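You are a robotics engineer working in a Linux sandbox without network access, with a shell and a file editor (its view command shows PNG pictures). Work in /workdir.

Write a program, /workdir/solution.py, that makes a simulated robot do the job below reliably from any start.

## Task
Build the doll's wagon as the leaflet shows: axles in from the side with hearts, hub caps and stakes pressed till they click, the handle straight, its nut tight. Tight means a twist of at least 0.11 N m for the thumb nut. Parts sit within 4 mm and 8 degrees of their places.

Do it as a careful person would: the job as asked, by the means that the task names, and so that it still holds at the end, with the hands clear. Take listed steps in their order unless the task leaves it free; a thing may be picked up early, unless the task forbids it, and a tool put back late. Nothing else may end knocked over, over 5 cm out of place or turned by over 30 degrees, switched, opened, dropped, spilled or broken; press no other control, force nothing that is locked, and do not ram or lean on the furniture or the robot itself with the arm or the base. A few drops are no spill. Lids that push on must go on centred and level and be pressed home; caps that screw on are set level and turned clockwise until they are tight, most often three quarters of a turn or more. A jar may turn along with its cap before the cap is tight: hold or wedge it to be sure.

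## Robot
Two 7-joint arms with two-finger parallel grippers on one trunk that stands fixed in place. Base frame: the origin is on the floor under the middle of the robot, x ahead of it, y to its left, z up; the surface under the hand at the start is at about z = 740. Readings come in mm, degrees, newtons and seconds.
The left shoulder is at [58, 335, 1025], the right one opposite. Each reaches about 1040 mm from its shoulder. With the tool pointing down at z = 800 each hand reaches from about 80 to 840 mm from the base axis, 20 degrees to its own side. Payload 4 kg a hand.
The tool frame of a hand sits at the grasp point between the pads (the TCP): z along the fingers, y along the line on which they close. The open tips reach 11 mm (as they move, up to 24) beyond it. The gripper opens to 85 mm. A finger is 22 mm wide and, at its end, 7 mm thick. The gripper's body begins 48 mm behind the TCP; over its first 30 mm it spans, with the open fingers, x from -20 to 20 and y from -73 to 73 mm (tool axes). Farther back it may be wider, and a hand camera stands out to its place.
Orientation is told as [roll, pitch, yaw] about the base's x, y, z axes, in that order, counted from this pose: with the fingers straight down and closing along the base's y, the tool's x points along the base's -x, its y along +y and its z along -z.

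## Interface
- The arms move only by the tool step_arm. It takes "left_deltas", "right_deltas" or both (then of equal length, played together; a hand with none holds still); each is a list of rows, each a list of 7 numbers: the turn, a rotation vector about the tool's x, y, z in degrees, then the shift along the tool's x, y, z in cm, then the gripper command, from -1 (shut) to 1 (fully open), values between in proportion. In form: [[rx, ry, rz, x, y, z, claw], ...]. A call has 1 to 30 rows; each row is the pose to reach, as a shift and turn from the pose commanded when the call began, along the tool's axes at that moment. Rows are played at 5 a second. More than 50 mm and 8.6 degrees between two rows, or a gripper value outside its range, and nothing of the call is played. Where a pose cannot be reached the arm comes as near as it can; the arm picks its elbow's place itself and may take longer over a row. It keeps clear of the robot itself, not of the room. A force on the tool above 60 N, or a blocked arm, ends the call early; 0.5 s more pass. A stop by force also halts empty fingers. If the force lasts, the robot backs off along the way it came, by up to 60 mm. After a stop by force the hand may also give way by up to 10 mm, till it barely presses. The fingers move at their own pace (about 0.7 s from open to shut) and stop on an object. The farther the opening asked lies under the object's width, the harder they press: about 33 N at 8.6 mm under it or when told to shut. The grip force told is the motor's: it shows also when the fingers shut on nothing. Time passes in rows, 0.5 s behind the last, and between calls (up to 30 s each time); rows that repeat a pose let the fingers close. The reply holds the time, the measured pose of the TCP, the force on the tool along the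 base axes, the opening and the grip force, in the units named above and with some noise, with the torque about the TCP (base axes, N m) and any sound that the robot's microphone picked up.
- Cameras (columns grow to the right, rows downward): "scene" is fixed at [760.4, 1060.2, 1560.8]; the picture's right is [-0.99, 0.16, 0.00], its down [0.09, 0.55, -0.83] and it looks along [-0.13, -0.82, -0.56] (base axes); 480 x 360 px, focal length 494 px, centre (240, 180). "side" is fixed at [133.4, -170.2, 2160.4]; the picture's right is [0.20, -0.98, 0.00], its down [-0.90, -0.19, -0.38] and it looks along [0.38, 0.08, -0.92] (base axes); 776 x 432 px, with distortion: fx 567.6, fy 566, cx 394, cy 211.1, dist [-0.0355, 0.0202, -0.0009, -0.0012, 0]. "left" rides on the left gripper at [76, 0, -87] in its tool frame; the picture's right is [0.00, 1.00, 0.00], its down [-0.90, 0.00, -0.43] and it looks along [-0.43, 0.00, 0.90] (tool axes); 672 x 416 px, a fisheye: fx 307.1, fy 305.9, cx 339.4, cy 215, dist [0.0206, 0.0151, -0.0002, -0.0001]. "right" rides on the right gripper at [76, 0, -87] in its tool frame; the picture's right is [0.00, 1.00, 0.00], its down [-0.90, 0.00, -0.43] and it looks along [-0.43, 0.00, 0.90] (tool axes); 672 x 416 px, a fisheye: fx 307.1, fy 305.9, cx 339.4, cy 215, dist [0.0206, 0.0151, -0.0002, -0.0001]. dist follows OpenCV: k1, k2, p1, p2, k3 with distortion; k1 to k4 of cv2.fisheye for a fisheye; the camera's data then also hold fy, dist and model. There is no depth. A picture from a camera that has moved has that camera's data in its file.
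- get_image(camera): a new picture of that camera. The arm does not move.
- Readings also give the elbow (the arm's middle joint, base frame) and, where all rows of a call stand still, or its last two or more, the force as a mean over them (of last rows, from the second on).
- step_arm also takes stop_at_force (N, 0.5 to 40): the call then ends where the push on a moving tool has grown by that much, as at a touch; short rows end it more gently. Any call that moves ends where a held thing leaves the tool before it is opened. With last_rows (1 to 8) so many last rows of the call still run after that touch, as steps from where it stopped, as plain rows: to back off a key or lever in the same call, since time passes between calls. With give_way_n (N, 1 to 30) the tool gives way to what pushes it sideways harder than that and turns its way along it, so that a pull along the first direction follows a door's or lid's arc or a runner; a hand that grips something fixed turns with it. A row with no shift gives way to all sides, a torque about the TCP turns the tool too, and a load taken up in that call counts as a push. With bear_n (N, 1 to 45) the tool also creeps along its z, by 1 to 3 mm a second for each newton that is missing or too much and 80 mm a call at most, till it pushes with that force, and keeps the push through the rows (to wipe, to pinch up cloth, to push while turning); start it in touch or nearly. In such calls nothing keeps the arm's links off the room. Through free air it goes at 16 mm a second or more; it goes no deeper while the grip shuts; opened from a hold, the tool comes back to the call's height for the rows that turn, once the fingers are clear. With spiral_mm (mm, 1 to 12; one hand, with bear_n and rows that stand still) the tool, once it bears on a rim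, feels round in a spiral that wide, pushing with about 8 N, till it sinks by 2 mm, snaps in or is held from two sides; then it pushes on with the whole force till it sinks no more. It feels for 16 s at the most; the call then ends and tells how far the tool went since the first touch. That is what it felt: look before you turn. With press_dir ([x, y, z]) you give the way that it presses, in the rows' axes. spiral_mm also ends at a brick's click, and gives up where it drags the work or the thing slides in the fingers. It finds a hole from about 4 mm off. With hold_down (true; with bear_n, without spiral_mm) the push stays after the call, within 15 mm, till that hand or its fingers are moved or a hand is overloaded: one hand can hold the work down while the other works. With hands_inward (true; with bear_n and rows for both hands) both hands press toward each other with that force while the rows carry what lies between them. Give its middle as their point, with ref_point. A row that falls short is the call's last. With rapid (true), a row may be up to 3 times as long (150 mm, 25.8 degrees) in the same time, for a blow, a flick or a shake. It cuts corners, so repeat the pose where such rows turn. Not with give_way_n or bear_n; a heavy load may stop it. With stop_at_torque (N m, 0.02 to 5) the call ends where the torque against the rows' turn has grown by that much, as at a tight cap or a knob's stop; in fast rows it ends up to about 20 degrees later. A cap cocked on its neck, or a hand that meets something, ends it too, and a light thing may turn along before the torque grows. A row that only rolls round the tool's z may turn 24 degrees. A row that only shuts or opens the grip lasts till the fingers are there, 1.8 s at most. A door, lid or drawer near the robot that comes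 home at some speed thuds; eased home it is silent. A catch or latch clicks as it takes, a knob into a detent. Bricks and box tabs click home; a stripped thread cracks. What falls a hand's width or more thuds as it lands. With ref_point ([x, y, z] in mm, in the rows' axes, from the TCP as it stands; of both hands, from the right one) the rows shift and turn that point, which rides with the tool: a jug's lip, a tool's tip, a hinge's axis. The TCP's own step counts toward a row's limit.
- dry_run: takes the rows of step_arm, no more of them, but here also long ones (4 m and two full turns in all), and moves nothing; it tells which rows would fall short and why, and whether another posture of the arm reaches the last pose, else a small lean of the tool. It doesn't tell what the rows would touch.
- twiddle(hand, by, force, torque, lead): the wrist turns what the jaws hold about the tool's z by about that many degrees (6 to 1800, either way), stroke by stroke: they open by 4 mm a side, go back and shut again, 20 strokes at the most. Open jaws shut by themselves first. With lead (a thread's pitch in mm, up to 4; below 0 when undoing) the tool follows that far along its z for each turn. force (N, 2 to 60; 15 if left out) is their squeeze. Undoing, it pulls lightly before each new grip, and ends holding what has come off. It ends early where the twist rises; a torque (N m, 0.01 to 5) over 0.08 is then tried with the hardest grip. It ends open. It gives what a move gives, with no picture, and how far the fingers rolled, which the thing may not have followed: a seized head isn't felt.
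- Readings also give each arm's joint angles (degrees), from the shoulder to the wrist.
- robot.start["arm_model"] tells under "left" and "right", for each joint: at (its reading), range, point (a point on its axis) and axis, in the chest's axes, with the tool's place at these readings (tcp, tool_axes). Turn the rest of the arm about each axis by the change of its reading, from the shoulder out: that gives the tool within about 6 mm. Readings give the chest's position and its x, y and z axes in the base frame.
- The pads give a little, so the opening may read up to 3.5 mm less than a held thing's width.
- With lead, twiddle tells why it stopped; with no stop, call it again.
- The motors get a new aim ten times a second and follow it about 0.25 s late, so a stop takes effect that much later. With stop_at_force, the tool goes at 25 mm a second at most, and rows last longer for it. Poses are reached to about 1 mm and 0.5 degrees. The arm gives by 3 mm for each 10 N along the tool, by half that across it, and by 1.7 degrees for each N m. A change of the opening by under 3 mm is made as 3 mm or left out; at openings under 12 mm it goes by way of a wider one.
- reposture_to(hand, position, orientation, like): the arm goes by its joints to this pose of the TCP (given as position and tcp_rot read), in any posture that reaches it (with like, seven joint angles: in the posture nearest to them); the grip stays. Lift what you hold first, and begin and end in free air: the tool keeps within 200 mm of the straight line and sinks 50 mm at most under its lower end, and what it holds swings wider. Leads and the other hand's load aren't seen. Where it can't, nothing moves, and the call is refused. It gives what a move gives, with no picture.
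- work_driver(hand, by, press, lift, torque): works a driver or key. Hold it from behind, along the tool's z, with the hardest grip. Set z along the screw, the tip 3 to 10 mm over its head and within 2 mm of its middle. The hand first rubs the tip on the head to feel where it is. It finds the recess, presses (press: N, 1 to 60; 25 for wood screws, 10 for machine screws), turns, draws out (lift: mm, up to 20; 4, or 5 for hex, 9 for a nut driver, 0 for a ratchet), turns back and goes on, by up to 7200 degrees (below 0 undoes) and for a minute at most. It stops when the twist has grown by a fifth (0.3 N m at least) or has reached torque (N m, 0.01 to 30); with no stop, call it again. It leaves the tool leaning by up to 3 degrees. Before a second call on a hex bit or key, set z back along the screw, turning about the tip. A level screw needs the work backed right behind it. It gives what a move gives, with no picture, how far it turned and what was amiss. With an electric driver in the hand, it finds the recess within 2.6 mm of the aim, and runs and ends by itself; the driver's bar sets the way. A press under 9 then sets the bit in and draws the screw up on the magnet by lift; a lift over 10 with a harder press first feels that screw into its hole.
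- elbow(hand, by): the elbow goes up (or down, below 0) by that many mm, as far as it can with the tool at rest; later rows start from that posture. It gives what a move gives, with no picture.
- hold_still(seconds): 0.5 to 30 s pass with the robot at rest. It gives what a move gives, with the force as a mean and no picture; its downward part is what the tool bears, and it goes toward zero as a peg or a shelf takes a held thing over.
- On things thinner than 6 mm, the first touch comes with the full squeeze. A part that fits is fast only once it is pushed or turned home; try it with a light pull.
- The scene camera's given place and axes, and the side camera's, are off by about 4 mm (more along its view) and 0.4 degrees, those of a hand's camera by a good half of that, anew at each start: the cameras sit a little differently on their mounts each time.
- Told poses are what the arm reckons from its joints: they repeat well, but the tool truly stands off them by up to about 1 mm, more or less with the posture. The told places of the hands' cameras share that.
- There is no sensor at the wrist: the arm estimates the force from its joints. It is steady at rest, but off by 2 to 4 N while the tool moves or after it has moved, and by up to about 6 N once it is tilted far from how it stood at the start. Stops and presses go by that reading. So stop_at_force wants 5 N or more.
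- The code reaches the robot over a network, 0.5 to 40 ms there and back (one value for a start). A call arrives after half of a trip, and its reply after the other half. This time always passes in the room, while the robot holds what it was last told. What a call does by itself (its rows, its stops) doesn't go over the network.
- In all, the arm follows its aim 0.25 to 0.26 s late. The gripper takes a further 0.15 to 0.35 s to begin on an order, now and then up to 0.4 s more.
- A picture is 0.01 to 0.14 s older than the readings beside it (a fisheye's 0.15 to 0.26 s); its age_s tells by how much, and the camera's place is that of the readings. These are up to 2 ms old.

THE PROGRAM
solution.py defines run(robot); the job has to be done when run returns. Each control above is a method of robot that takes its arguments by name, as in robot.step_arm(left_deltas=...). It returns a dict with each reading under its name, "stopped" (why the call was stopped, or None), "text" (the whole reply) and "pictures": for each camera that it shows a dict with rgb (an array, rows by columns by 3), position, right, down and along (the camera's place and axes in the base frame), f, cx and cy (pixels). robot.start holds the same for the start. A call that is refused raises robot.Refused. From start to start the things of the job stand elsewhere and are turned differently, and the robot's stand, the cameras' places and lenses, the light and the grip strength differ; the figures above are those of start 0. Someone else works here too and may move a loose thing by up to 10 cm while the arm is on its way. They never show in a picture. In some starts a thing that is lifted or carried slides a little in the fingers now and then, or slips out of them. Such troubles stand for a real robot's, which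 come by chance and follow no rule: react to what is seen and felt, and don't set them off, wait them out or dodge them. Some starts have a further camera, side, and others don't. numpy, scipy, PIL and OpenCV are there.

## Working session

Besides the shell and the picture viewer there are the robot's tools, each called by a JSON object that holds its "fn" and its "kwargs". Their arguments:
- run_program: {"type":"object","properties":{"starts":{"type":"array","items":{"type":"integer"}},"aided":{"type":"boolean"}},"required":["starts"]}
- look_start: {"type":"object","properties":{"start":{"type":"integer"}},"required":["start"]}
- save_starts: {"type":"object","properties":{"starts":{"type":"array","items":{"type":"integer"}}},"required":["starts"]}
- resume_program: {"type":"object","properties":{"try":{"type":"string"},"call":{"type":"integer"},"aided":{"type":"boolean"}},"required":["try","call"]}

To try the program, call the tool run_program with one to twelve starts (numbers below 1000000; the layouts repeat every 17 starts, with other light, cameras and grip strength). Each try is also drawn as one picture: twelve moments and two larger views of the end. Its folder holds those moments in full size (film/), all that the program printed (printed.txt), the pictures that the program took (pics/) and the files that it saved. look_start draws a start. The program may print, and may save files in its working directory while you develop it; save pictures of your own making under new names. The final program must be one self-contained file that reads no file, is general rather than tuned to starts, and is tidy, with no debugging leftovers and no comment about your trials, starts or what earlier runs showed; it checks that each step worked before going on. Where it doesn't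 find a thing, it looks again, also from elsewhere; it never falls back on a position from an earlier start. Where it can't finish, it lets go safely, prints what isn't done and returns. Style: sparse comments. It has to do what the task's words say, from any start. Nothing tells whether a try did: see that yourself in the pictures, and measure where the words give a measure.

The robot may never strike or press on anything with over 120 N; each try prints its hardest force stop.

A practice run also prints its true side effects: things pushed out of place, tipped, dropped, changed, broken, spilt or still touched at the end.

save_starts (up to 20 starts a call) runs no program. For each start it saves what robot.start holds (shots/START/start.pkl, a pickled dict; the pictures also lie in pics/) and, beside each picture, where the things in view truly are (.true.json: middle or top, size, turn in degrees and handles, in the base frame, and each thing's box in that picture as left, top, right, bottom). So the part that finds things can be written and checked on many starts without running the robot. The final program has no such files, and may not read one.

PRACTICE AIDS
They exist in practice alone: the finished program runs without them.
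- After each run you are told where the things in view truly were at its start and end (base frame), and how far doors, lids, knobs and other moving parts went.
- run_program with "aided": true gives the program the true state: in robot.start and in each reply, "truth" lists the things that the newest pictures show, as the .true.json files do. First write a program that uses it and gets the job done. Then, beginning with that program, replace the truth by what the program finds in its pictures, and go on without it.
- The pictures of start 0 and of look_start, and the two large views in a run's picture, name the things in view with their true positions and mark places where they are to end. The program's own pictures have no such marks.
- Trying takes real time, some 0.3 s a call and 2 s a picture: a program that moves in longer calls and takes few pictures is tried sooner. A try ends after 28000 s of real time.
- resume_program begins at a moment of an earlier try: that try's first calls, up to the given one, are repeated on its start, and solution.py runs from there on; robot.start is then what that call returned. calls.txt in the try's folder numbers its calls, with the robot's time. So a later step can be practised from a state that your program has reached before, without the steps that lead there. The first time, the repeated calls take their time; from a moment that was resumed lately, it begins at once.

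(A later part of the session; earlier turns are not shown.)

```bash
cd /workdir && cat src/a_geom.py src/b_vision.py
```

```text
"""Builds the doll's wagon with two arms and their hand cameras. Lengths in mm, angles in degrees."""
import contextlib
import itertools

import cv2
import numpy as np
from scipy.spatial import ConvexHull
from scipy.spatial.transform import Rotation

TABLE = 740.0
X, Y, Z = np.eye(3)
inv, norm = np.linalg.inv, np.linalg.norm


class Trouble(Exception):
    """A step did not work."""


class NoWay(Trouble):
    """No path was found, and nothing has moved."""


# ---------------------------------------------------------------- poses

def shift(x=0.0, y=0.0, z=0.0):
    T = np.eye(4)
    T[:3, 3] = x, y, z
    return T


def turn(vector):
    T = np.eye(4)
    T[:3, :3] = cv2.Rodrigues(np.radians(np.asarray(vector, float)))[0]
    return T


def turn_of(T):
    return Rotation.from_matrix(T[:3, :3]).as_rotvec(degrees=True)


def unit(v):
    return v / (norm(v, axis=-1, keepdims=True) + 1e-12)


def frame(origin, z, x):
    """The pose with this z axis and with its x axis as near to x as can be."""
    T = shift(*origin)
    T[:3, 2] = unit(np.asarray(z, float))
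    T[:3, 1] = unit(np.cross(T[:3, 2], x))
    T[:3, 0] = np.cross(T[:3, 1], T[:3, 2])
    return T


def put(T, points):
    return np.asarray(points, float) @ T[:3, :3].T + T[:3, 3]


def about(point, T):
    return shift(*point) @ T @ shift(*-np.asarray(point, float))


def level(x, y, yaw, z=TABLE):
    return shift(x, y, z) @ turn(Z * yaw)


def heading(v):
    return np.degrees(np.arctan2(v[1], v[0]))


def angle(a, b):
    return np.degrees(np.arccos(np.clip(unit(a) @ unit(b), -1, 1)))


def wrap(degrees):
    return (degrees + 180) % 360 - 180


def between(A, B, s):
    D = inv(A) @ B
    return A @ shift(*D[:3, 3] * s) @ turn(turn_of(D) * s)


# ---------------------------------------------------------------- shapes

class Solid:
    """A convex piece. Paint (a hole, a disc) is only seen, never touched."""

    def __init__(self, points, colour=None, paint=False):
        points = np.asarray(points, float)
        hull = ConvexHull(points)
        self.colour, self.paint = colour, paint
        self.corners = points[hull.vertices]
        self.planes = hull.equations[np.unique(hull.equations.round(3), axis=0, return_index=True)[1]]
        self.centre = (points.min(0) + points.max(0)) / 2
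        self.radius = norm(points - self.centre, axis=1).max()
        step = max(5.0, self.radius / 9)
        edges = {tuple(sorted(e)) for t in hull.simplices for e in itertools.combinations(t, 2)}
        skin = np.vstack([np.linspace(points[i], points[j], int(norm(points[i] - points[j]) / step) + 2)
                          for i, j in sorted(edges)])
        skin = skin[np.argsort(-norm(skin - self.centre, axis=1), kind="stable")]
        self.skin = skin[np.unique(np.round((skin - self.centre) / step), axis=0, return_index=True)[1]]

    def distance(self, points):
        return (points @ self.planes[:, :3].T + self.planes[:, 3]).max(-1)


def box(xs, ys, zs, colour=None, bevel=0.0):
    corners = np.array(list(itertools.product(xs, ys, zs)), float)
    inward = np.sign(corners.mean(0) - corners) * bevel
    return Solid(np.vstack([corners + inward * (1 - e) for e in np.eye(3)]), colour)


def lathe(profile, colour=None, at=np.eye(4), sides=24, **more):
    """A solid round the z axis of `at`, from (z, radius) pairs."""
    a = np.arange(sides) * 2 * np.pi / sides
    return Solid(put(at, [(r * c, r * s, z) for z, r in profile for c, s in zip(np.cos(a), np.sin(a))]),
                 colour, **more)


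def spot(point, normal, radius, colour="hole", proud=0.2):
    at = frame(point, normal, np.roll(normal, 1))
    return lathe([(proud - 0.05, radius), (proud, radius)], colour, at, paint=True)


def rail(length, colour):
    return [box((-length / 2, length / 2), (-11, 11), (0, 10), colour, 0.8)] + [
        spot((s * (length / 2 - 13), 0, z), n, 5.5) for s in (-1, 1) for z, n in ((10, Z), (0, -Z))]


AXLES = (62, -62)                       # the body's frame: deck top, x to the tongue, z up when on its wheels
AXLE_DEPTH, HALF_WIDTH, STUD = -44, 55, (142, 0, -30)
CORNERS = [(-87, 42), (-87, -42), (87, 42), (87, -42)]
SHAFT = 151

# Axles, caps and stakes have their origin at the leading end and go in along their z.
SHAPES = {
    "body": [box((-100, 100), (-55, 55), (-10, 0), "red", 0.8), box((73, 172), (-12, 12), (-40, -30), "wood", 0.6),
             lathe([(0, 4), (23, 4)], "steel", shift(*STUD), 12)]
            + [box((x - 11, x + 11), (-55, 55), (-56, -10), "wood", 0.6) for x in AXLES]
            + [spot((x, s * 55, AXLE_DEPTH), s * Y, 3.5) for x in AXLES for s in (-1, 1)]
            + [spot((x, y, 0), Z, 3.7) for x, y in CORNERS],
    "wheel": [lathe([(-7, 26.5), (-5.5, 28), (5.5, 28), (7, 26.5)], "black", sides=32)]
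             + [spot(s * 7 * Z, s * Z, 19.6, "yellow") for s in (-1, 1)]
             + [spot(s * 7 * Z, s * Z, 5, proud=0.4) for s in (-1, 1)],
    "axle": [lathe([(-SHAFT, 3), (-2, 3), (0, 1.5)], "pale", sides=16),
             lathe([(-SHAFT - 12, 8), (-SHAFT - 11, 9), (-SHAFT, 9)], "white")],
    "cap": [lathe([(-13, 7.3), (-11, 8.8), (0, 8.8)], "blue"), spot((0, 0, 0), Z, 3.7)],
    "stake": [lathe([(-9, 3.5), (-2, 3.5), (0, 1.8)], "wood", sides=16), lathe([(-21, 8.5), (-9, 8.5)], "wood"),
              lathe([(-48, 3), (-46, 4.9), (-21, 4.9)], "wood", sides=16)],
    "long rail": rail(200, "white"),
    "short rail": rail(110, "blue"),
    "handle": [box((-11, 90), (-11, 11), (0, 9), "red", 0.8), box((87, 101), (-24, 24), (0, 9), "red", 1.2),
               spot((0, 0, 9), Z, 4.4), spot((0, 0, 0), -Z, 4.4)],
    "nut": [lathe([(0, 10.7), (1.5, 12.1), (12.5, 12.1), (14, 10.7)], "brass"), spot((0, 0, 14), Z, 4.6)],
    "rack": [box((-49, 49), (-74, 74), (0, 16), "brown")],
    "cradle": [box((-60, 60), (-40, 40), (0, 6), "brown")]
              + [box((x - 4.5, x + 4.5), (-40, 40), (6, 23), "brown") for x in (-45, 45)],
    "block": [box((-20, 20), (-80, 80), (0, 20), "brown")] + [spot((0, y, 20), Z, 3.7) for y in (-60, -20, 20, 60)],
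}


class Thing:
    """A part or fixture. Its pose T counts from what it is on: the room, a hand or another thing."""

    def __init__(self, kind, T, on=None, solids=None):
        self.kind, self.T, self.on = kind, T, on
        self.solids = solids or SHAPES[kind]
        corners = np.vstack([s.corners for s in self.solids])
        self.centre = (corners.min(0) + corners.max(0)) / 2
        self.lost = self.propped = False

    def base(self, view=None):
        return np.eye(4) if self.on is None else self.on.pose(view)

    def pose(self, view=None):
        return self.base(view) @ self.T

    def middle(self):
        return put(self.pose(), self.centre)

    def move_to(self, on):
        T = self.pose()
        self.on = on
        self.T = inv(self.base()) @ T

    def rides(self, other):
        return self is other or self.on is other or isinstance(self.on, Thing) and self.on.rides(other)

    def pieces(self, view=None):
        T = self.pose(view)
        return [(s, T) for s in self.solids]


def first_hit(origin, rays, pieces):
    """For each ray the index of the nearest piece it meets (-1 for none) and the distance."""
    who, depth = np.full(len(rays), -1), np.full(len(rays), np.inf)
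    for i, (solid, T) in enumerate(pieces):
        start = (origin - T[:3, 3]) @ T[:3, :3]
        local = rays @ T[:3, :3]
        to = solid.centre - start
        near = np.flatnonzero(to @ to - (local @ to) ** 2 < solid.radius ** 2)
        if len(near):
            slope = local[near] @ solid.planes[:, :3].T + 1e-12
            t = -(solid.planes[:, :3] @ start + solid.planes[:, 3]) / slope
            enter, leave = np.where(slope < 0, t, -np.inf).max(1), np.where(slope > 0, t, np.inf).min(1)
            hit = (enter < leave) & (enter > 0) & (enter < depth[near])
            who[near[hit]], depth[near[hit]] = i, enter[hit]
    return who, depth


def separation(pieces, others, enough=40.0):
    """The smallest gap between two sets of pieces, up to `enough`; negative where they overlap."""
    pieces, others = ([p for p in group if not p[0].paint] for group in (pieces, others))
    if not pieces or not others:
        return enough
    centres = np.array([put(T, s.centre) for s, T in pieces])
    radii = np.array([s.radius for s, _ in pieces])
    for b, B in others:
        back = inv(B)
        bound = b.distance(put(back, centres)) - radii
        for i in np.argsort(bound):
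            if bound[i] >= enough:
                break
            a, A = pieces[i]
            enough = min(enough, b.distance(put(back @ A, a.skin)).min())
            if b.radius < 200:
                enough = min(enough, a.distance(put(inv(A) @ B, b.skin)).min())
    return enough


# ---------------------------------------------------------------- seeing

def ramp(x, low, high):
    return np.clip((x - low) / (high - low), 0, 1)


def sample(image, uv):
    uv = uv.astype(np.float32)
    return cv2.remap(image, uv[..., 0], uv[..., 1], cv2.INTER_LINEAR, borderMode=cv2.BORDER_REPLICATE)


class View:
    """A hand camera's picture, balanced so that the table is a neutral 1."""

    def __init__(self, hand, picture, hands):
        self.hand = hand
        self.tools = {h: h.T for h in hands}
        self.arms = [piece for h in hands for piece in h.pieces()]
        self.focal = np.array([picture["f"], picture["fy"]])
        self.centre = np.array([picture["cx"], picture["cy"]])
        self.bend = np.r_[np.asarray(picture["dist"])[3::-1], 1]
        rgb = np.asarray(picture["rgb"], np.float32)
        self.size = np.array(rgb.shape[1::-1])
        few = cv2.blur(rgb, (5, 5))[::4, ::4].reshape(-1, 3) + 1
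        few = few[few.sum(1) > np.percentile(few.sum(1), 50)]
        tint = few / few.mean(1, keepdims=True)
        if hand.tint is None:
            hand.tint = np.median(tint, 0)
        plain = norm(tint - hand.tint, axis=1) < 0.1
        white = np.median(few[plain], 0) if plain.sum() > 300 else hand.tint * np.median(few.mean(1))
        self.rgb = (rgb / white).astype(np.float32)
        self.maps, self.wobble = {}, np.eye(4)

    def pose(self):
        return self.tools[self.hand] @ self.hand.mount @ self.wobble

    def lens(self, points):
        r = norm(points[..., :2], axis=-1, keepdims=True) + 1e-9
        t = np.arctan2(r, points[..., 2:])
        return points[..., :2] / r * t * np.polyval(self.bend, np.minimum(t * t, 2)) * self.focal + self.centre

    def project(self, points):
        return self.lens(put(inv(self.pose()), points))

    def rays(self, uv):
        xy = (uv - self.centre) / self.focal
        t = r = norm(xy, axis=-1, keepdims=True) + 1e-9
        for _ in range(6):
            t = r / np.polyval(self.bend, t * t)
        return np.concatenate([xy / r * np.sin(t), np.cos(t)], -1) @ self.pose()[:3, :3].T

    def holds(self, uv, margin=4):
        inside = ((uv > margin) & (uv < self.size - 1 - margin)).all(-1)
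        return inside & (norm(uv - self.centre, axis=-1) < 0.48 * self.size[0])

    def likeness(self, colour):
        if colour not in self.maps:
            soft = cv2.GaussianBlur(self.rgb, (0, 0), 0.7) + 0.04
            r, g, b = np.log(soft).transpose(2, 0, 1)
            value = soft.max(2)
            red = ramp(r - g - 0.5 * (g - b), 0.45, 0.95)
            warm = (g - b - 0.3 * np.maximum(r - g, 0)) * (1 - red)
            if colour == "hole":
                image = -np.log(value) / 0.7
            elif colour == "dot":
                image = ramp(value / cv2.morphologyEx(value, cv2.MORPH_CLOSE, np.ones((25, 25))), 0.8, 0.35)
            elif colour == "white":
                around = cv2.medianBlur(np.clip(value * 150, 0, 255).astype(np.uint8), 81) / np.float32(150)
                image = ramp(soft.min(2) / (around + 0.01), 0.85, 1.12)
            else:
                image = {"red": red, "blue": ramp(b - r, 0.25, 0.8), "wood": ramp(warm, 0.08, 0.28),
                         "pale": ramp(warm, 0.05, 0.2) * ramp(warm, 0.55, 0.35) * ramp(value, 0.4, 0.8),
                         "brown": ramp(warm, 0.25, 0.45) * ramp(r - g, 0.12, 0.25),
                         "brass": ramp(warm, 0.35, 0.75), "yellow": ramp(2 * g - b - r, 0.35, 0.8),
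                         "black": ramp(value, 0.55, 0.3) * ramp(warm, 0.35, 0.15) * (1 - red),
                         }.get(colour, 0 * red)
            self.maps[colour] = image.astype(np.float32)
        return self.maps[colour]

    def covered(self, pieces):
        """The mask of the pixels that these pieces fill."""
        mask = np.zeros(self.size[::-1], np.uint8)
        for solid, T in (p for p in pieces if p[0].colour):
            points = put(inv(self.pose()) @ T, solid.skin)
            uv = self.lens(points[unit(points)[:, 2] > 0.2])
            if len(uv) > 2:
                cv2.fillConvexPoly(mask, cv2.convexHull(uv.astype(np.int32)), 1)
        return cv2.dilate(mask, np.ones((7, 7)))

    def outline(self, solid, T):
        """Points round the solid's silhouette, their pixels and the outward normals."""
        seen = inv(self.pose()) @ T
        corners = put(seen, solid.corners)
        flat = corners @ frame((0, 0, 0), put(seen, solid.centre), X + 0.01 * Y)[:3, :3]
        flat = flat[:, :2] / np.maximum(flat[:, 2:], 1)
        ring = cv2.convexHull(flat.astype(np.float32) * 1000, returnPoints=False)[:, 0]
        ring = np.r_[ring, ring[0]]
        run = np.r_[0, np.cumsum(norm(np.diff(unit(corners[ring]), axis=0), axis=1))] * self.focal[0]
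        count = int(np.clip(run[-1] / 3, 12, 160))
        at = (np.arange(count) + 0.5) * run[-1] / count
        points, ahead = (np.stack([np.interp(at + d, run, c) for c in solid.corners[ring].T], 1) for d in (0, 0.2))
        uv = self.lens(put(seen, points))
        along = unit(self.lens(put(seen, ahead)) - uv)
        return put(T, points), uv, np.stack([along[:, 1], -along[:, 0]], 1)

    def edges(self, thing, others, reach):
        """Where the picture has the outline of a thing, with the stakes and rails on it: points (its own frame),
        normals, matched offsets, found flags and weights."""
        origin = self.pose()[:3, 3]
        group = [thing] + [t for t in others if t.on is thing and t.kind in ("stake", "long rail", "short rail")]
        own = [p for t in group for p in t.pieces(self)]
        pieces = own + [p for p in sum((t.pieces(self) for t in others if t not in group), self.arms) if p[0].colour]
        rings = [self.outline(*p) for p in own]
        index = np.concatenate([np.full(len(r[0]), i) for i, r in enumerate(rings)])
        points, uv, out = (np.vstack(part) for part in zip(*rings))
        probes = self.rays(np.vstack([uv - 0.8 * out, uv + 2.5 * out]))
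        who, depth = (a.reshape(2, -1) for a in first_hit(origin, probes, pieces))
        colours = np.array([s.colour for s, _ in pieces] + ["table"])
        inner, outer = colours[index], colours[who[1]]
        paint, bold = np.array([s.paint for s, _ in own])[index], np.isin(outer, ("red", "blue", "yellow", "black"))
        keep = (who[0] == index) & (depth[1] > norm(points - origin, axis=1) - 3) & self.holds(uv)
        keep &= (inner != outer) & (inner != "steel") & ((inner != "white") | bold)
        keep &= ((inner != "black") | (outer != "finger")) & (~paint | (who[1] >= 0) & (who[1] < len(own)))
        points, uv, out, paint, bold, inner, outer = (a[keep] for a in (points, uv, out, paint, bold, inner, outer))
        points = put(inv(thing.pose(self)), points)
        if not len(points):
            return points, out, np.zeros(0), paint, np.zeros(0)

        t = np.arange(-reach - 1.5, reach + 1.6, 0.5)
        line = uv[:, None] + t[:, None] * out[:, None]
        profile = np.zeros(line.shape[:2])
        for colour in set(inner) - {"white"}:
            profile[inner == colour] = sample(self.likeness(colour), line[inner == colour])
        for colour in set(outer[bold]):
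            some = (outer == colour) & (inner != "hole")
            if some.any():
                profile[some] = (profile[some] - sample(self.likeness(colour), line[some])) * 0.6
        step = np.minimum(profile[:, :-6] - profile[:, 6:], 1.5)
        best = (step * (1 - 0.4 * (t[3:-3] / reach) ** 2)).argmax(1)
        offset = t[3:-3][best]
        found = step[np.arange(len(best)), best] > 0.3
        for _ in range(2):
            rgb = sample(self.rgb, uv[:, None] + (offset[:, None] + np.linspace(-2, 2, 9))[..., None] * out[:, None])
            span = rgb[:, :1] - rgb[:, -1:]
            share = np.clip(((rgb - rgb[:, -1:]) * span).sum(2) / ((span * span).sum(2) + 1e-6), 0, 1)
            offset = offset + np.clip((share.sum(1) - 4.5) * 0.5, -0.8, 0.8)
        return points, out, (uv * out).sum(1) + offset, found, 1.0 + 2 * paint


# How far a fit may move something along and about its x, y and z.
FLAT, STILL = (15, 15, 0, 0, 0, 10), (0.7, 0.7, 0, 0, 0, 0.4)
FREE = (10, 10, 10, 15, 15, 15)
SNUG, SLID = (0.8, 0.5, 0.8, 0.6, 0.8, 0.6), (6, 0.5, 6, 0.6, 10, 0.6)
WOBBLE, MOUNTING = (0.5, 0.5, 0.7, 0.12, 0.12, 0.12), (3, 3, 4, 0.5, 0.5, 0.5)


def fit(gives, views, others, reach=8, tune=False):
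    """Moves things, each as far as its give allows, till their outlines match the views. Each picture may be a
    little off and each outline a little fat or thin; with `tune` the camera's mount moves too.
    Returns for each thing the outline points that matched and those in view."""
    things, pairs = list(gives), list(itertools.product(range(len(gives)), range(len(views))))
    sigma = np.r_[np.ravel([*gives.values(), *[WOBBLE] * len(views), np.multiply(MOUNTING, tune)]), [0.4] * len(pairs)]
    stiffness, total, fat = (sigma + 1e-6) ** -2, np.zeros(len(sigma)), len(sigma) - len(pairs)
    for width in (reach, max(reach / 2, 3), 3, 2):
        marks = [views[j].edges(things[i], others, width) for i, j in pairs]
        for tolerance in (0.7 * width, 0.45 * width, 0.3 * width):
            H, g, tally = np.diag(stiffness), -total * stiffness, np.zeros((len(things), 2))
            for k, ((i, j), (points, out, target, found, sharp)) in enumerate(zip(pairs, marks)):
                thing, view = things[i], views[j]
                to_camera = inv(view.pose()) @ thing.base(view)
                placed = put(thing.T, points)
                seen = put(to_camera, placed)
                now = (view.lens(seen) * out).sum(1)
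                slope = np.stack([(view.lens(seen + 0.1 * e) * out).sum(1) - now for e in np.eye(3)], 1) / 0.1
                pull = slope @ to_camera[:3, :3]
                camera = np.hstack([-slope, -np.radians(np.cross(seen, slope))])
                J = np.column_stack([pull, np.radians(np.cross(placed - put(thing.T, thing.centre), pull)),
                                     camera, camera, np.ones(len(now))])
                error = target - now - total[fat + k]
                weight = found * sharp / (1 + (error / tolerance) ** 2) ** 2 / 2
                slots = np.r_[6 * i + np.arange(6), 6 * (len(things) + j) + np.arange(6), fat - 6:fat, fat + k]
                H[np.ix_(slots, slots)] += J.T @ (J * weight[:, None])
                g[slots] += J.T @ (weight * error)
                tally[i] += sharp @ (found & (abs(error) < 1.3)), sharp.sum()
            step = np.linalg.solve(H, g)
            total += step
            *moves, mount = step[:fat].reshape(-1, 6)
            for thing, d in zip(things, moves):
                thing.T = shift(*d[:3]) @ about(put(thing.T, thing.centre), turn(d[3:])) @ thing.T
            for view, d in zip(views, moves[len(things):]):
                view.wobble = view.wobble @ shift(*d[:3]) @ turn(d[3:])
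            if tune:
                views[0].hand.mount = views[0].hand.mount @ shift(*mount[:3]) @ turn(mount[3:])
    for view in views:
        view.wobble = np.eye(4)
    return tally


STANDING, OVER = turn(Y * 90), turn(X * 180)
WHEEL_SLOTS = [shift(x, y, 34) @ STANDING for x in (-28, 28) for y in (-40, 40)]
AXLE_SLOTS = [shift(86.5, y, 21) @ STANDING for y in (-22, 22)]
DECK = 69.7

# The ways each kind lies: its pose over a spot of the table, its colours with their heights, the turns to try.
LIES = {
    "body": [(OVER, {"red": 10, "wood": 50}, range(0, 360, 4)),
             (shift(0, 0, DECK), {"red": DECK, "wood": 40}, range(0, 360, 4))],
    "rack": [(shift(), {"brown": 16, "black": 52}, range(0, 180, 4))],
    "cradle": [(shift(), {"brown": 12, "pale": 23}, range(0, 360, 3))],
    "block": [(shift(), {"brown": 18, "dot": 20}, range(0, 180, 3))],
    "long rail": [(shift(), {"white": 10, "dot": 10}, np.arange(0, 180, 1.5))],
    "short rail": [(shift(), {"blue": 7}, range(0, 180, 4))],
    "handle": [(shift(-45), {"red": 6}, range(0, 360, 5))],
    "nut": [(shift(), {"brass": 9}, [0]), (shift(-7, 0, 12) @ STANDING, {"brass": 16}, range(0, 180, 20))],
    "cap": [(OVER, {"blue": 8}, [0]), (shift(6.5, 0, 8.8) @ STANDING, {"blue": 11}, range(0, 360, 30)),
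            (shift(0, 0, 13), {"blue": 8}, [0])],
    "stake": [(shift(23.8, 0, 10.8) @ turn(Y * 82), {"wood": 9}, range(0, 360, 12))],
    "wheel": [(shift(0, 0, 7), {"yellow": 14, "black": 12}, [0]),
              (shift(0, 0, 34) @ STANDING, {"black": 52}, range(0, 180, 10))],
    "axle": [(shift(81.5, 0, 2.9) @ turn(Y * 92.3), {"pale": 8}, range(0, 360, 2)),
             (shift(81.5, 0, 21) @ STANDING, {"pale": 23}, range(0, 360, 2))],
}
CONTENTS = {"rack": [("wheel", T) for T in WHEEL_SLOTS], "cradle": [("axle", T) for T in AXLE_SLOTS]}
CELL = 2.0


def from_above(views, colour, height, corner, shape, blockers):
    """A map of the colour's likeness at that height over the table, merged from the views."""
    grid = np.dstack([*(np.indices(shape) * CELL + np.reshape(corner, (2, 1, 1))), np.full(shape, TABLE + height)])
    total, weights = np.zeros(shape), np.full(shape, 1e-4)
    for view in views:
        uv = view.project(grid)
        away = view.pose()[:3, 3] - grid
        far = norm(away, axis=2)
        hidden = view.covered(view.arms + [(s, T) for t in blockers for s, T in t.pieces(view)
                                           if put(T, s.corners)[:, 2].max() > TABLE + height + 3])
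        weight = view.holds(uv) * (sample(hidden, uv) == 0) * (away[..., 2] / far) ** 3 * (300 / far) ** 2
        total += weight * sample(view.likeness(colour), uv)
        weights += weight
    return (total / weights).astype(np.float32)


def stencil(pieces, colour, yaw):
    """Positive where the pieces show the colour from above, negative round that."""
    half = int(max(norm(put(T, s.corners)[:, :2], axis=1).max() for s, T in pieces) / CELL) + 7
    mask = np.zeros((2 * half + 1,) * 2, np.uint8)
    for solid, T in sorted(pieces, key=lambda p: put(p[1], p[0].corners)[:, 2].max()):
        xy = put(turn(Z * yaw) @ T, solid.corners)[:, 1::-1] / CELL + half
        shows = solid.colour == {"dot": "hole"}.get(colour, colour)
        cv2.fillConvexPoly(mask, cv2.convexHull((xy * 16).astype(np.int32)), int(shows), shift=4)
    inner = cv2.erode(mask, np.ones((3, 3))) + 0.3 * mask
    ring = cv2.dilate(mask, cv2.getStructuringElement(cv2.MORPH_ELLIPSE, (9, 9))) - mask
    return (inner / inner.sum() - ring / ring.sum()).astype(np.float32)


def search(pieces, colours, yaws, views, low, high, blockers, floor):
    """The best matches of pieces that lie on a floor between two corners, as (score, level pose)."""
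    pad = len(stencil(pieces, next(iter(colours)), 0)) // 2
    corner = np.asarray(low, float) - pad * CELL
    shape = tuple((np.subtract(high, low) / CELL).astype(int) + 2 * pad + 1)
    maps = {c: from_above(views, c, floor + h, corner, shape, blockers) for c, h in colours.items()}
    best, best_yaw = np.zeros(np.subtract(shape, 2 * pad)), np.zeros(np.subtract(shape, 2 * pad))
    for yaw in yaws:
        parts = [np.maximum(cv2.matchTemplate(maps[c], stencil(pieces, c, yaw), cv2.TM_CCORR), 0) for c in colours]
        score = np.prod(parts, 0) ** (1 / len(parts))
        best_yaw[score > best] = yaw
        best = np.maximum(best, score)
    for _ in range(25):
        i, j = np.unravel_index(best.argmax(), best.shape)
        yield best[i, j], level(low[0] + i * CELL, low[1] + j * CELL, best_yaw[i, j], TABLE + floor)
        cv2.circle(best, (int(j), int(i)), 9, 0, -1)
```

```bash
cd /workdir && cat src/c_arm.py src/d_rig.py
```

```text
# ---------------------------------------------------------------- arms

MOUNT = frame((76, 0, -87), (-0.4298, 0, 0.9029), Y)
PALM = [box((-20, 20), (-38, 38), (-80, -62), "finger"), box((-60, -30), (-18, 18), (-126, -78), "finger"),
        lathe([(-142, 42), (-85, 44), (-72, 30)], "finger", sides=12),
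        lathe([(-340, 48), (-142, 46)], "arm", sides=12),
        Solid([(x, y, z) for x, z in ((56, -88), (94, -70), (110, -104), (95, -190), (40, -205), (40, -130))
               for y in (-32, 32)])]
FINGERS = {}


def tip_of(width):
    """How far the finger tips reach beyond the TCP at an opening."""
    return np.sqrt(57.5 ** 2 - (width / 2 - 5.5) ** 2) - 33


def gripper(width):
    width = int(round(np.clip(width, 0, 85)))
    if width not in FINGERS:
        w, t = width / 2, tip_of(width)
        outlines = [(11, [(w, t), (w + 7.5, t), (w + 9, t - 37), (w, t - 37)]),
                    (13.5, [(w + 8, t - 25), (w + 31, t - 47), (w + 31, t - 57), (w + 1, t - 48)]),
                    (19.5, [(w + 2, t - 41), (w + 13, t - 41), (20, -80), (7, -80)]),
                    (9, [(w + 31, t - 49), (w + 20, t - 54), (30, -88), (62 + width / 12, -64 - width / 3.5)])]
        FINGERS[width] = [Solid([(x, s * y, z) for y, z in yz for x in (-half, half)], "finger")
                          for half, yz in outlines for s in (-1, 1)]
    return FINGERS[width] + PALM


def spin(axis, degrees):
    return turn(axis * degrees)[:3, :3]


class Hand:
    def __init__(self, start, name):
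        self.name = name
        self.side = 1 if name == "left" else -1
        self.mount, self.tint = MOUNT, None
        self.claw, self.opening, self.held, self.busy = 1.0, 85.0, None, False
        model = start["arm_model"][name]
        chest = frame(start["chest position"], start["chest axes"][2], start["chest axes"][0])
        self.rest, self.limits = np.array(model["at"]), np.array(model["range"])
        self.points, self.axes = put(chest, model["point"]), unit(np.array(model["axis"]) @ chest[:3, :3].T)
        self.tool = chest @ frame(model["tcp"], model["tool_axes"][2], model["tool_axes"][0])
        straight, (self.shoulder, elbow, wrist) = self.forward(np.zeros(7))
        self.straight, self.stem = straight[:3, :3], norm(straight[:3, 3] - wrist)
        self.signs = np.sign([turn_of(self.forward(e)[0] @ inv(straight)).sum() for e in np.eye(7)])
        self.bones = elbow[2] - self.shoulder[2], wrist[2] - elbow[2]
        self.links = [lathe([(-30, r), (b + 30, r)], "arm", sides=10) for b, r in zip(self.bones, (85, 50))]
        self.read(start)
        self.aim = self.free = self.T
        self.berth = shift(*((330, 500, 1000) if name == "left" else (370, -360, 1000)))
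        T = self.berth @ turn(Y * 180)
        self.parked = self.pieces(T, 85, self.joints(T)) + [(lathe([(-210, 125), (20, 125)], "arm", sides=8), T)]

    def read(self, reply):
        get = lambda key: np.array(reply[f"{self.name}_{key}"], float)
        self.T = shift(*get("position"))
        self.T[:3, :3] = Rotation.from_euler("xyz", get("tcp_rot"), degrees=True).as_matrix() * [-1, 1, -1]
        self.q, self.width, self.force = get("joint angles"), float(get("grip_width")), get("ft_force")

    def pose(self, view=None):
        return view.tools[self] if view else self.T

    def span(self):
        return max(self.width, 42.5 * (self.claw + 1))

    def forward(self, q):
        """The tool's pose and the places of shoulder, elbow and wrist at these joint angles."""
        T, joints = np.eye(4), []
        for point, axis, by in zip(self.points, self.axes, q - self.rest):
            joints.append(put(T, point))
            T = T @ about(point, turn(axis * by))
        return T @ self.tool, joints[1::2]

    def joints(self, T, swivel=0.0, passes=2):
        """Joint angles for a pose with the elbow up (swivelled inward by that much); None if out of reach."""
        wrist = aim = T[:3, 3] - self.stem * T[:3, 2]
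        a, b = self.bones
        q = None
        for _ in range(passes):
            aim = aim if q is None else aim + wrist - self.forward(q)[1][2]
            line = aim - self.shoulder
            d = norm(line)
            if not 200 < d < a + b - 1:
                return None
            up = spin(line / d, self.side * swivel) @ unit(Z - line * line[2] / d ** 2)
            hinge = np.cross(up, line / d)
            upper = spin(hinge, -np.degrees(np.arccos((a * a + d * d - b * b) / (2 * a * d)))) @ line / d
            A = np.column_stack([np.cross(hinge, upper), hinge, upper])
            bend = angle(upper, line - a * upper)
            first, second = (Rotation.from_matrix(M).as_euler("ZYZ", degrees=True)
                             for M in (A, (A @ spin(Y, bend)).T @ T[:3, :3] @ self.straight.T))
            if abs(first[2]) > 100:
                first = wrap(first * [1, -1, 1] + [180, 0, 180])
            q = np.r_[first, bend, second] * self.signs
        return q

    def strain(self, q):
        """How awkward a posture is: 0 is easy, 1 and more is not to be used."""
        if q is None:
            return 9.0
        room = np.minimum(q - self.limits[:, 0], self.limits[:, 1] - q)
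        return max(*(1 - (room - 4) / 20), (45 - q[5]) / 27, (38 - q[3]) / 20, 0)

    def posture(self, T, passes=2):
        """The easiest of a few postures for a pose, and its strain."""
        best = None, 9.0
        for swivel in (0, -20, 15):
            q = self.joints(T, swivel, passes)
            cost = self.strain(q) + abs(swivel) / 60
            if cost < best[1]:
                best = q, cost
            if q is None or best[1] < 0.3:
                break
        return best

    def pieces(self, T=None, width=None, q=None):
        """The gripper and, where the joint angles are known, the arm."""
        if T is None:
            T, q = self.T, self.q
        pieces = [(s, T) for s in gripper(self.width if width is None else width)]
        if q is not None:
            joints = self.forward(q)[1]
            pieces += [(s, frame(a, b - a, X + 0.1 * Y)) for s, a, b in zip(self.links, joints, joints[1:])]
        return pieces


def pointing(yaw, tilt=0.0):
    """The tool pointing down, turned by yaw and tilted with its camera side up."""
    return turn(Z * yaw) @ turn(Y * (180 + tilt))


def eased(count):
    """Shares of a way for its rows: evenly spaced but for a gentle start and end."""
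    pace = np.minimum(np.minimum(np.arange(count + 3) + 1, np.arange(count + 3)[::-1] + 1) / 2.5, 1)
    return np.cumsum(pace) / pace.sum()


def rows_for(A, B, step=38.0):
    return int(max(norm(B[:3, 3] - A[:3, 3]) / step, norm(turn_of(inv(A) @ B)) / min(7.0, step / 2))) + 1


TOP = Thing("table", shift(), solids=[box((180, 1100), (-1000, 1500), (TABLE - 40, TABLE))])
TRUNK = Thing("trunk", shift(), solids=[box((-200, 150), (-480, 480), (0, 830)), box((-200, 90), (-90, 90), (0, 1700))])


def furniture(block):
    """The walls, the leaflets and the chair kit, which stand round the four-hole block."""
    leaflets = [Solid([(x, y, z) for x, z in ((42, 0), (183, 265), (245, 0)) for y in ys], "paper")
                for ys in ((-180, 252), (588, 1020))]
    return Thing("room", shift(*block.T[:3, 3]), solids=leaflets + [
        box((-900, 400), (-900, -535), (-700, 1500)), box((250, 600), (-900, 1500), (-700, 1500)),
        box((-220, -120), (476, 666), (0, 160), "rods"), box((-230, 42), (600, 1100), (0, 30))])


class Rig:
    """The two arms in the room: moving without touching, and looking."""

    def __init__(self, robot):
        self.robot = robot
        self.hands = self.left, self.right = [Hand(robot.start, name) for name in ("left", "right")]
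        self.things, self.fixed, self.clicks = [], [TRUNK], 0

    def call(self, control, **arguments):
        try:
            reply = getattr(self.robot, control)(**arguments)
        except self.robot.Refused as refusal:
            raise Trouble(f"a move was refused: {refusal}") from None
        if control != "get_image":
            for hand in self.hands:
                hand.read(reply)
            self.clicks += str(reply.get("heard")).count("snap")
        return reply

    def other(self, hand):
        return self.right if hand is self.left else self.left

    def load(self, hand):
        return [t for t in self.things if t.rides(hand)]

    def scene(self):
        return [t for t in self.things if not t.lost] + self.fixed[1:]

    def lose(self, hand):
        for thing in self.load(hand):
            if thing.on is hand or thing.on.kind == "axle":
                thing.move_to(None)
                thing.lost = True

    def clutter(self, *skip):
        return [p for t in self.scene() + [TRUNK] if not any(t.rides(s) for s in skip) for p in t.pieces()]

    def obstacles(self, hand, skip=()):
        """What the hand has to miss; an idle other hand counts as parked."""
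        other = self.other(hand)
        return self.clutter(hand, *skip) + (other.pieces() if other.busy else other.parked)

    def cost(self, hand, T, width, obstacles):
        """How bad it is for the hand to be at T; infinite if it cannot be."""
        q, strain = hand.posture(T, 1)
        if strain >= 1:
            return np.inf
        pieces = hand.pieces(T, width, q)
        gap = separation(pieces, obstacles, 10)
        return np.inf if gap < 1 or separation(pieces, TOP.pieces(), 1) < 0.5 else strain + 3 / gap - 0.3

    def play(self, paths, **options):
        """Moves each hand through its poses; returns why they stopped short, if they did."""
        for first in range(0, len(next(iter(paths.values()))), 28):
            parts = {hand: [hand.aim] + poses[first:first + 28] for hand, poses in paths.items()}
            rows = {f"{hand.name}_deltas": [[*map(float, turn_of(D)), *map(float, D[:3, 3] / 10), hand.claw]
                                            for D in inv(hand.aim) @ part[1:]] for hand, part in parts.items()}
            reply = self.call("step_arm", **rows, **options)
            touched = "force on the tool changed" in (reply["stopped"] or "")
            for hand, part in parts.items():
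                if touched:
                    fine = [between(A, B, s) for A, B in zip(part, part[1:]) for s in np.linspace(0, 1, 12)]
                    hand.aim = min(fine, key=lambda T: norm(T[:3, 3] - hand.T[:3, 3]))
                elif reply["stopped"] or f"{hand.name} hand out of reach" in reply["text"]:
                    hand.aim = hand.T
                else:
                    hand.aim = part[-1]
            for hand in self.hands:
                gone = f"({hand.name} hand): the held thing left" in (reply["stopped"] or "")
                if self.load(hand) and hand.claw == -1 and (gone or hand.width < 1.5):
                    self.lose(hand)
                    raise Trouble(f"something slipped from the {hand.name} hand")
            if reply["stopped"]:
                return reply["stopped"]
        return None

    def lines(self, goals, step, **options):
        shares = eased(max(rows_for(hand.aim, T, step) for hand, T in goals.items()))
        return self.play({hand: [between(hand.aim, T, s) for s in shares] for hand, T in goals.items()}, **options)

    def line(self, hand, T, step=25.0, **options):
        return self.lines({hand: T}, step, **options)

    def settle(self, hand, T):
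        if self.line(hand, T, 20):
            raise Trouble("the arm was stopped")

    def grip(self, hand, width):
        hand.claw = float(np.clip(width / 42.5 - 1, -1, 1))
        self.play({hand: [hand.aim] * 3})

    def leg(self, hand, A, qa, B, qb, steady):
        """Poses and postures from A to B: by the joints, or `steady`, turning only about the vertical."""
        if steady:
            rough = (qb - qa) @ (hand.signs * [1, 0, 0, 0, 0, 0, -1])
            yaw = rough + wrap(heading(B[:3, 1]) - heading(A[:3, 1]) - rough)
            unturned = about(B[:3, 3], turn(-Z * yaw)) @ B
            count = rows_for(A, unturned, 30) + int(abs(yaw) / 6.5)
            poses = [between(A, unturned, s) for s in eased(count)]
            poses = [about(T[:3, 3], turn(Z * yaw * s)) @ T for T, s in zip(poses, eased(count))]
            postures = [hand.joints(T) for T in poses]
            if any(hand.strain(q) > 1.1 for q in postures) or abs(np.diff([qa, *postures], axis=0))[:, 6].max() > 90:
                return None
            return poses, postures
        rough = [hand.forward(qa + (qb - qa) * s)[0] for s in np.linspace(0, 1, 9)]
        count = int(max(rows_for(a, b, 38 / 10) for a, b in zip(rough, rough[1:])) * 0.8) + 1
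        count = max(count, int(max(norm(turn_of(inv(a) @ b)) for a, b in zip(rough, rough[1:])) * 8 / 7) + 1)
        postures = [qa + (qb - qa) * s for s in eased(count)]
        return [hand.forward(q)[0] for q in postures[:-1]] + [B], postures

    def raised(self, hand, T, height):
        """A pose over T, drawn in toward the shoulder as far as need be, and its posture."""
        inward = unit((hand.shoulder - T[:3, 3]) * [1, 1, 0])
        for pull in (0, 50, 100, 160, -60):
            above = shift(*inward * pull + Z * height) @ T
            q, strain = hand.posture(above)
            if strain < 1:
                return above, q
        return None

    def way(self, hand, T, steady, obstacles):
        """The legs of the first clear way to T, or None."""
        start, goal = (hand.T, hand.q), (T, hand.posture(T)[0])
        load = [(s, inv(hand.T) @ P) for t in self.load(hand) for s, P in t.pieces()]

        def gap(P, q):
            return separation(hand.pieces(P, hand.span(), q) + [(s, P @ G) for s, G in load], obstacles, 20)

        ends = [(gap(P, q) - 1.5, P[:3, 3]) for P, q in (start, goal)]
        if ends[1][0] < -3:
            return None
        turned = shift(*-T[:3, 3]) @ T if steady else pointing(hand.side * np.clip(160 - goal[1][6], 20, 300))
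        routes = [[]] + [[self.raised(hand, P, h) for P, h in ((hand.T, a), (T, b)) if h]
                         for a, b in ((60, 0), (0, 60), (60, 60), (130, 0), (0, 130), (130, 130), (220, 220))]
        routes += [route[:1] + [self.raised(hand, shift(x, y * hand.side, 1010) @ turned, 0)] + route[1:]
                   for x, y in ((470, 140), (470, 400)) for route in ([], routes[3], routes[6])]
        out = [self.raised(hand, shift(x, 130 * hand.side) @ P, 50) for P in (hand.T, T) for x in (0, -90, 90)]
        routes += [[stop] for stop in out] + [[a, b] for a in out[:3] for b in routes[2] + out[3:4]]
        for care, route in itertools.product((1.0, 0.4), routes):
            if any(stop is None for stop in route):
                continue
            stops = [start, *route, goal]
            legs = [self.leg(hand, *a, *b, steady) for a, b in zip(stops, stops[1:])]
            if all(legs) and all(gap(P, q) >= min(18 * care, *(min(g, g * care) + care * norm(P[:3, 3] - p) / 5 for g, p in ends))
                                 for leg in legs for P, q in zip(*leg)):
                return legs
        return None

    def travel(self, hand, T, steady=False):
        other = self.other(hand)
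        q = hand.posture(T)[0]
        if q is None:
            raise Trouble("a place is out of reach")
        obstacles = self.clutter(hand) + TOP.pieces()
        near = not other.busy and separation(hand.pieces(T, 85, q), other.pieces(), 130) < 130
        legs = None if near else self.way(hand, T, steady, obstacles + other.pieces())
        if legs is None and not other.busy:
            self.park(other)
            legs = self.way(hand, T, steady, obstacles + other.pieces())
        if legs is None:
            raise NoWay("no clear way")
        for poses, postures in legs:
            # The arm picks its elbow's place itself, so near a wall the elbow is checked more often.
            room = [p for t in self.fixed[1:] for p in t.pieces()]
            tight = any(separation(hand.pieces(P, 0, q)[-2:-1], room, 120) < 120 for P, q in zip(poses, postures))
            rows, drift = (7, 30) if tight else (22, 60)
            for part in np.array_split(np.arange(len(poses)), (len(poses) + rows - 1) // rows):
                stopped = self.play({hand: [poses[i] for i in part]})
                if stopped:
                    raise Trouble(f"stopped on the way: {stopped}")
                if norm(hand.forward(hand.q)[1][1] - hand.forward(postures[part[-1]])[1][1]) > drift:
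                    self.reposture(hand, poses[part[-1]], postures[part[-1]])
                hand.aim = between(hand.aim, hand.T, 1 if norm(hand.aim[:3, 3] - hand.T[:3, 3]) > 1.3 else 0.3)
                hand.free = hand.aim

    def reposture(self, hand, T, q):
        angles = Rotation.from_matrix(T[:3, :3] * [-1, 1, -1]).as_euler("xyz", degrees=True)
        with contextlib.suppress(Trouble):
            self.call("reposture_to", hand=hand.name, position=T[:3, 3].tolist(), orientation=angles.tolist(),
                      like=q.tolist())
            hand.aim = T

    def park(self, hand):
        if norm(hand.T[:3, 3] - hand.berth[:3, 3]) > 20:
            yaw = np.clip(180 - hand.q[6], 40, 320)
            other = self.other(hand)
            busy, other.busy = other.busy, True
            try:
                self.travel(hand, hand.berth @ pointing(hand.side * yaw))
            finally:
                other.busy = busy

    def make_way(self, hand):
        """Parks the other hand if it stands idle near this one."""
        other = self.other(hand)
        if not other.busy and separation(hand.pieces(), other.pieces(), 110) < 110:
            self.park(other)

    def look(self, hand):
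        self.call("hold_still", seconds=0.5)
        return View(hand, self.call("get_image", camera=hand.name)["pictures"][hand.name], self.hands)

    def look_at(self, hand, point, distance, stances, aside=0.05):
        """Looks at a point, which is to lie `aside` from the picture's middle away from the fingers, from the first
        of the (yaw, tilt) stances that the arm can take with ease; from farther off if need be."""
        obstacles, barred = self.obstacles(hand) + TOP.pieces(), []
        for far in np.multiply(distance, (1, 1.25, 1.55)):
            options = []
            for rank, (yaw, tilt) in enumerate(stances):
                T = pointing(yaw, tilt)
                T = shift(*point - put(T @ MOUNT, far * unit(Z - aside * Y))) @ T
                q, strain = hand.posture(T)
                options += [(strain + rank / len(stances) / 2, T, q)] * int(strain < 1)
            for _, T, q in sorted(options, key=lambda option: option[0]):
                if all(norm(T[:3, 3] - p) > 70 for p in barred):
                    if separation(hand.pieces(T, hand.span(), q), obstacles, 25) >= 25:
                        with contextlib.suppress(NoWay):
                            self.travel(hand, T)
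                            return self.look(hand)
                        barred.append(T[:3, 3])
        return None
```

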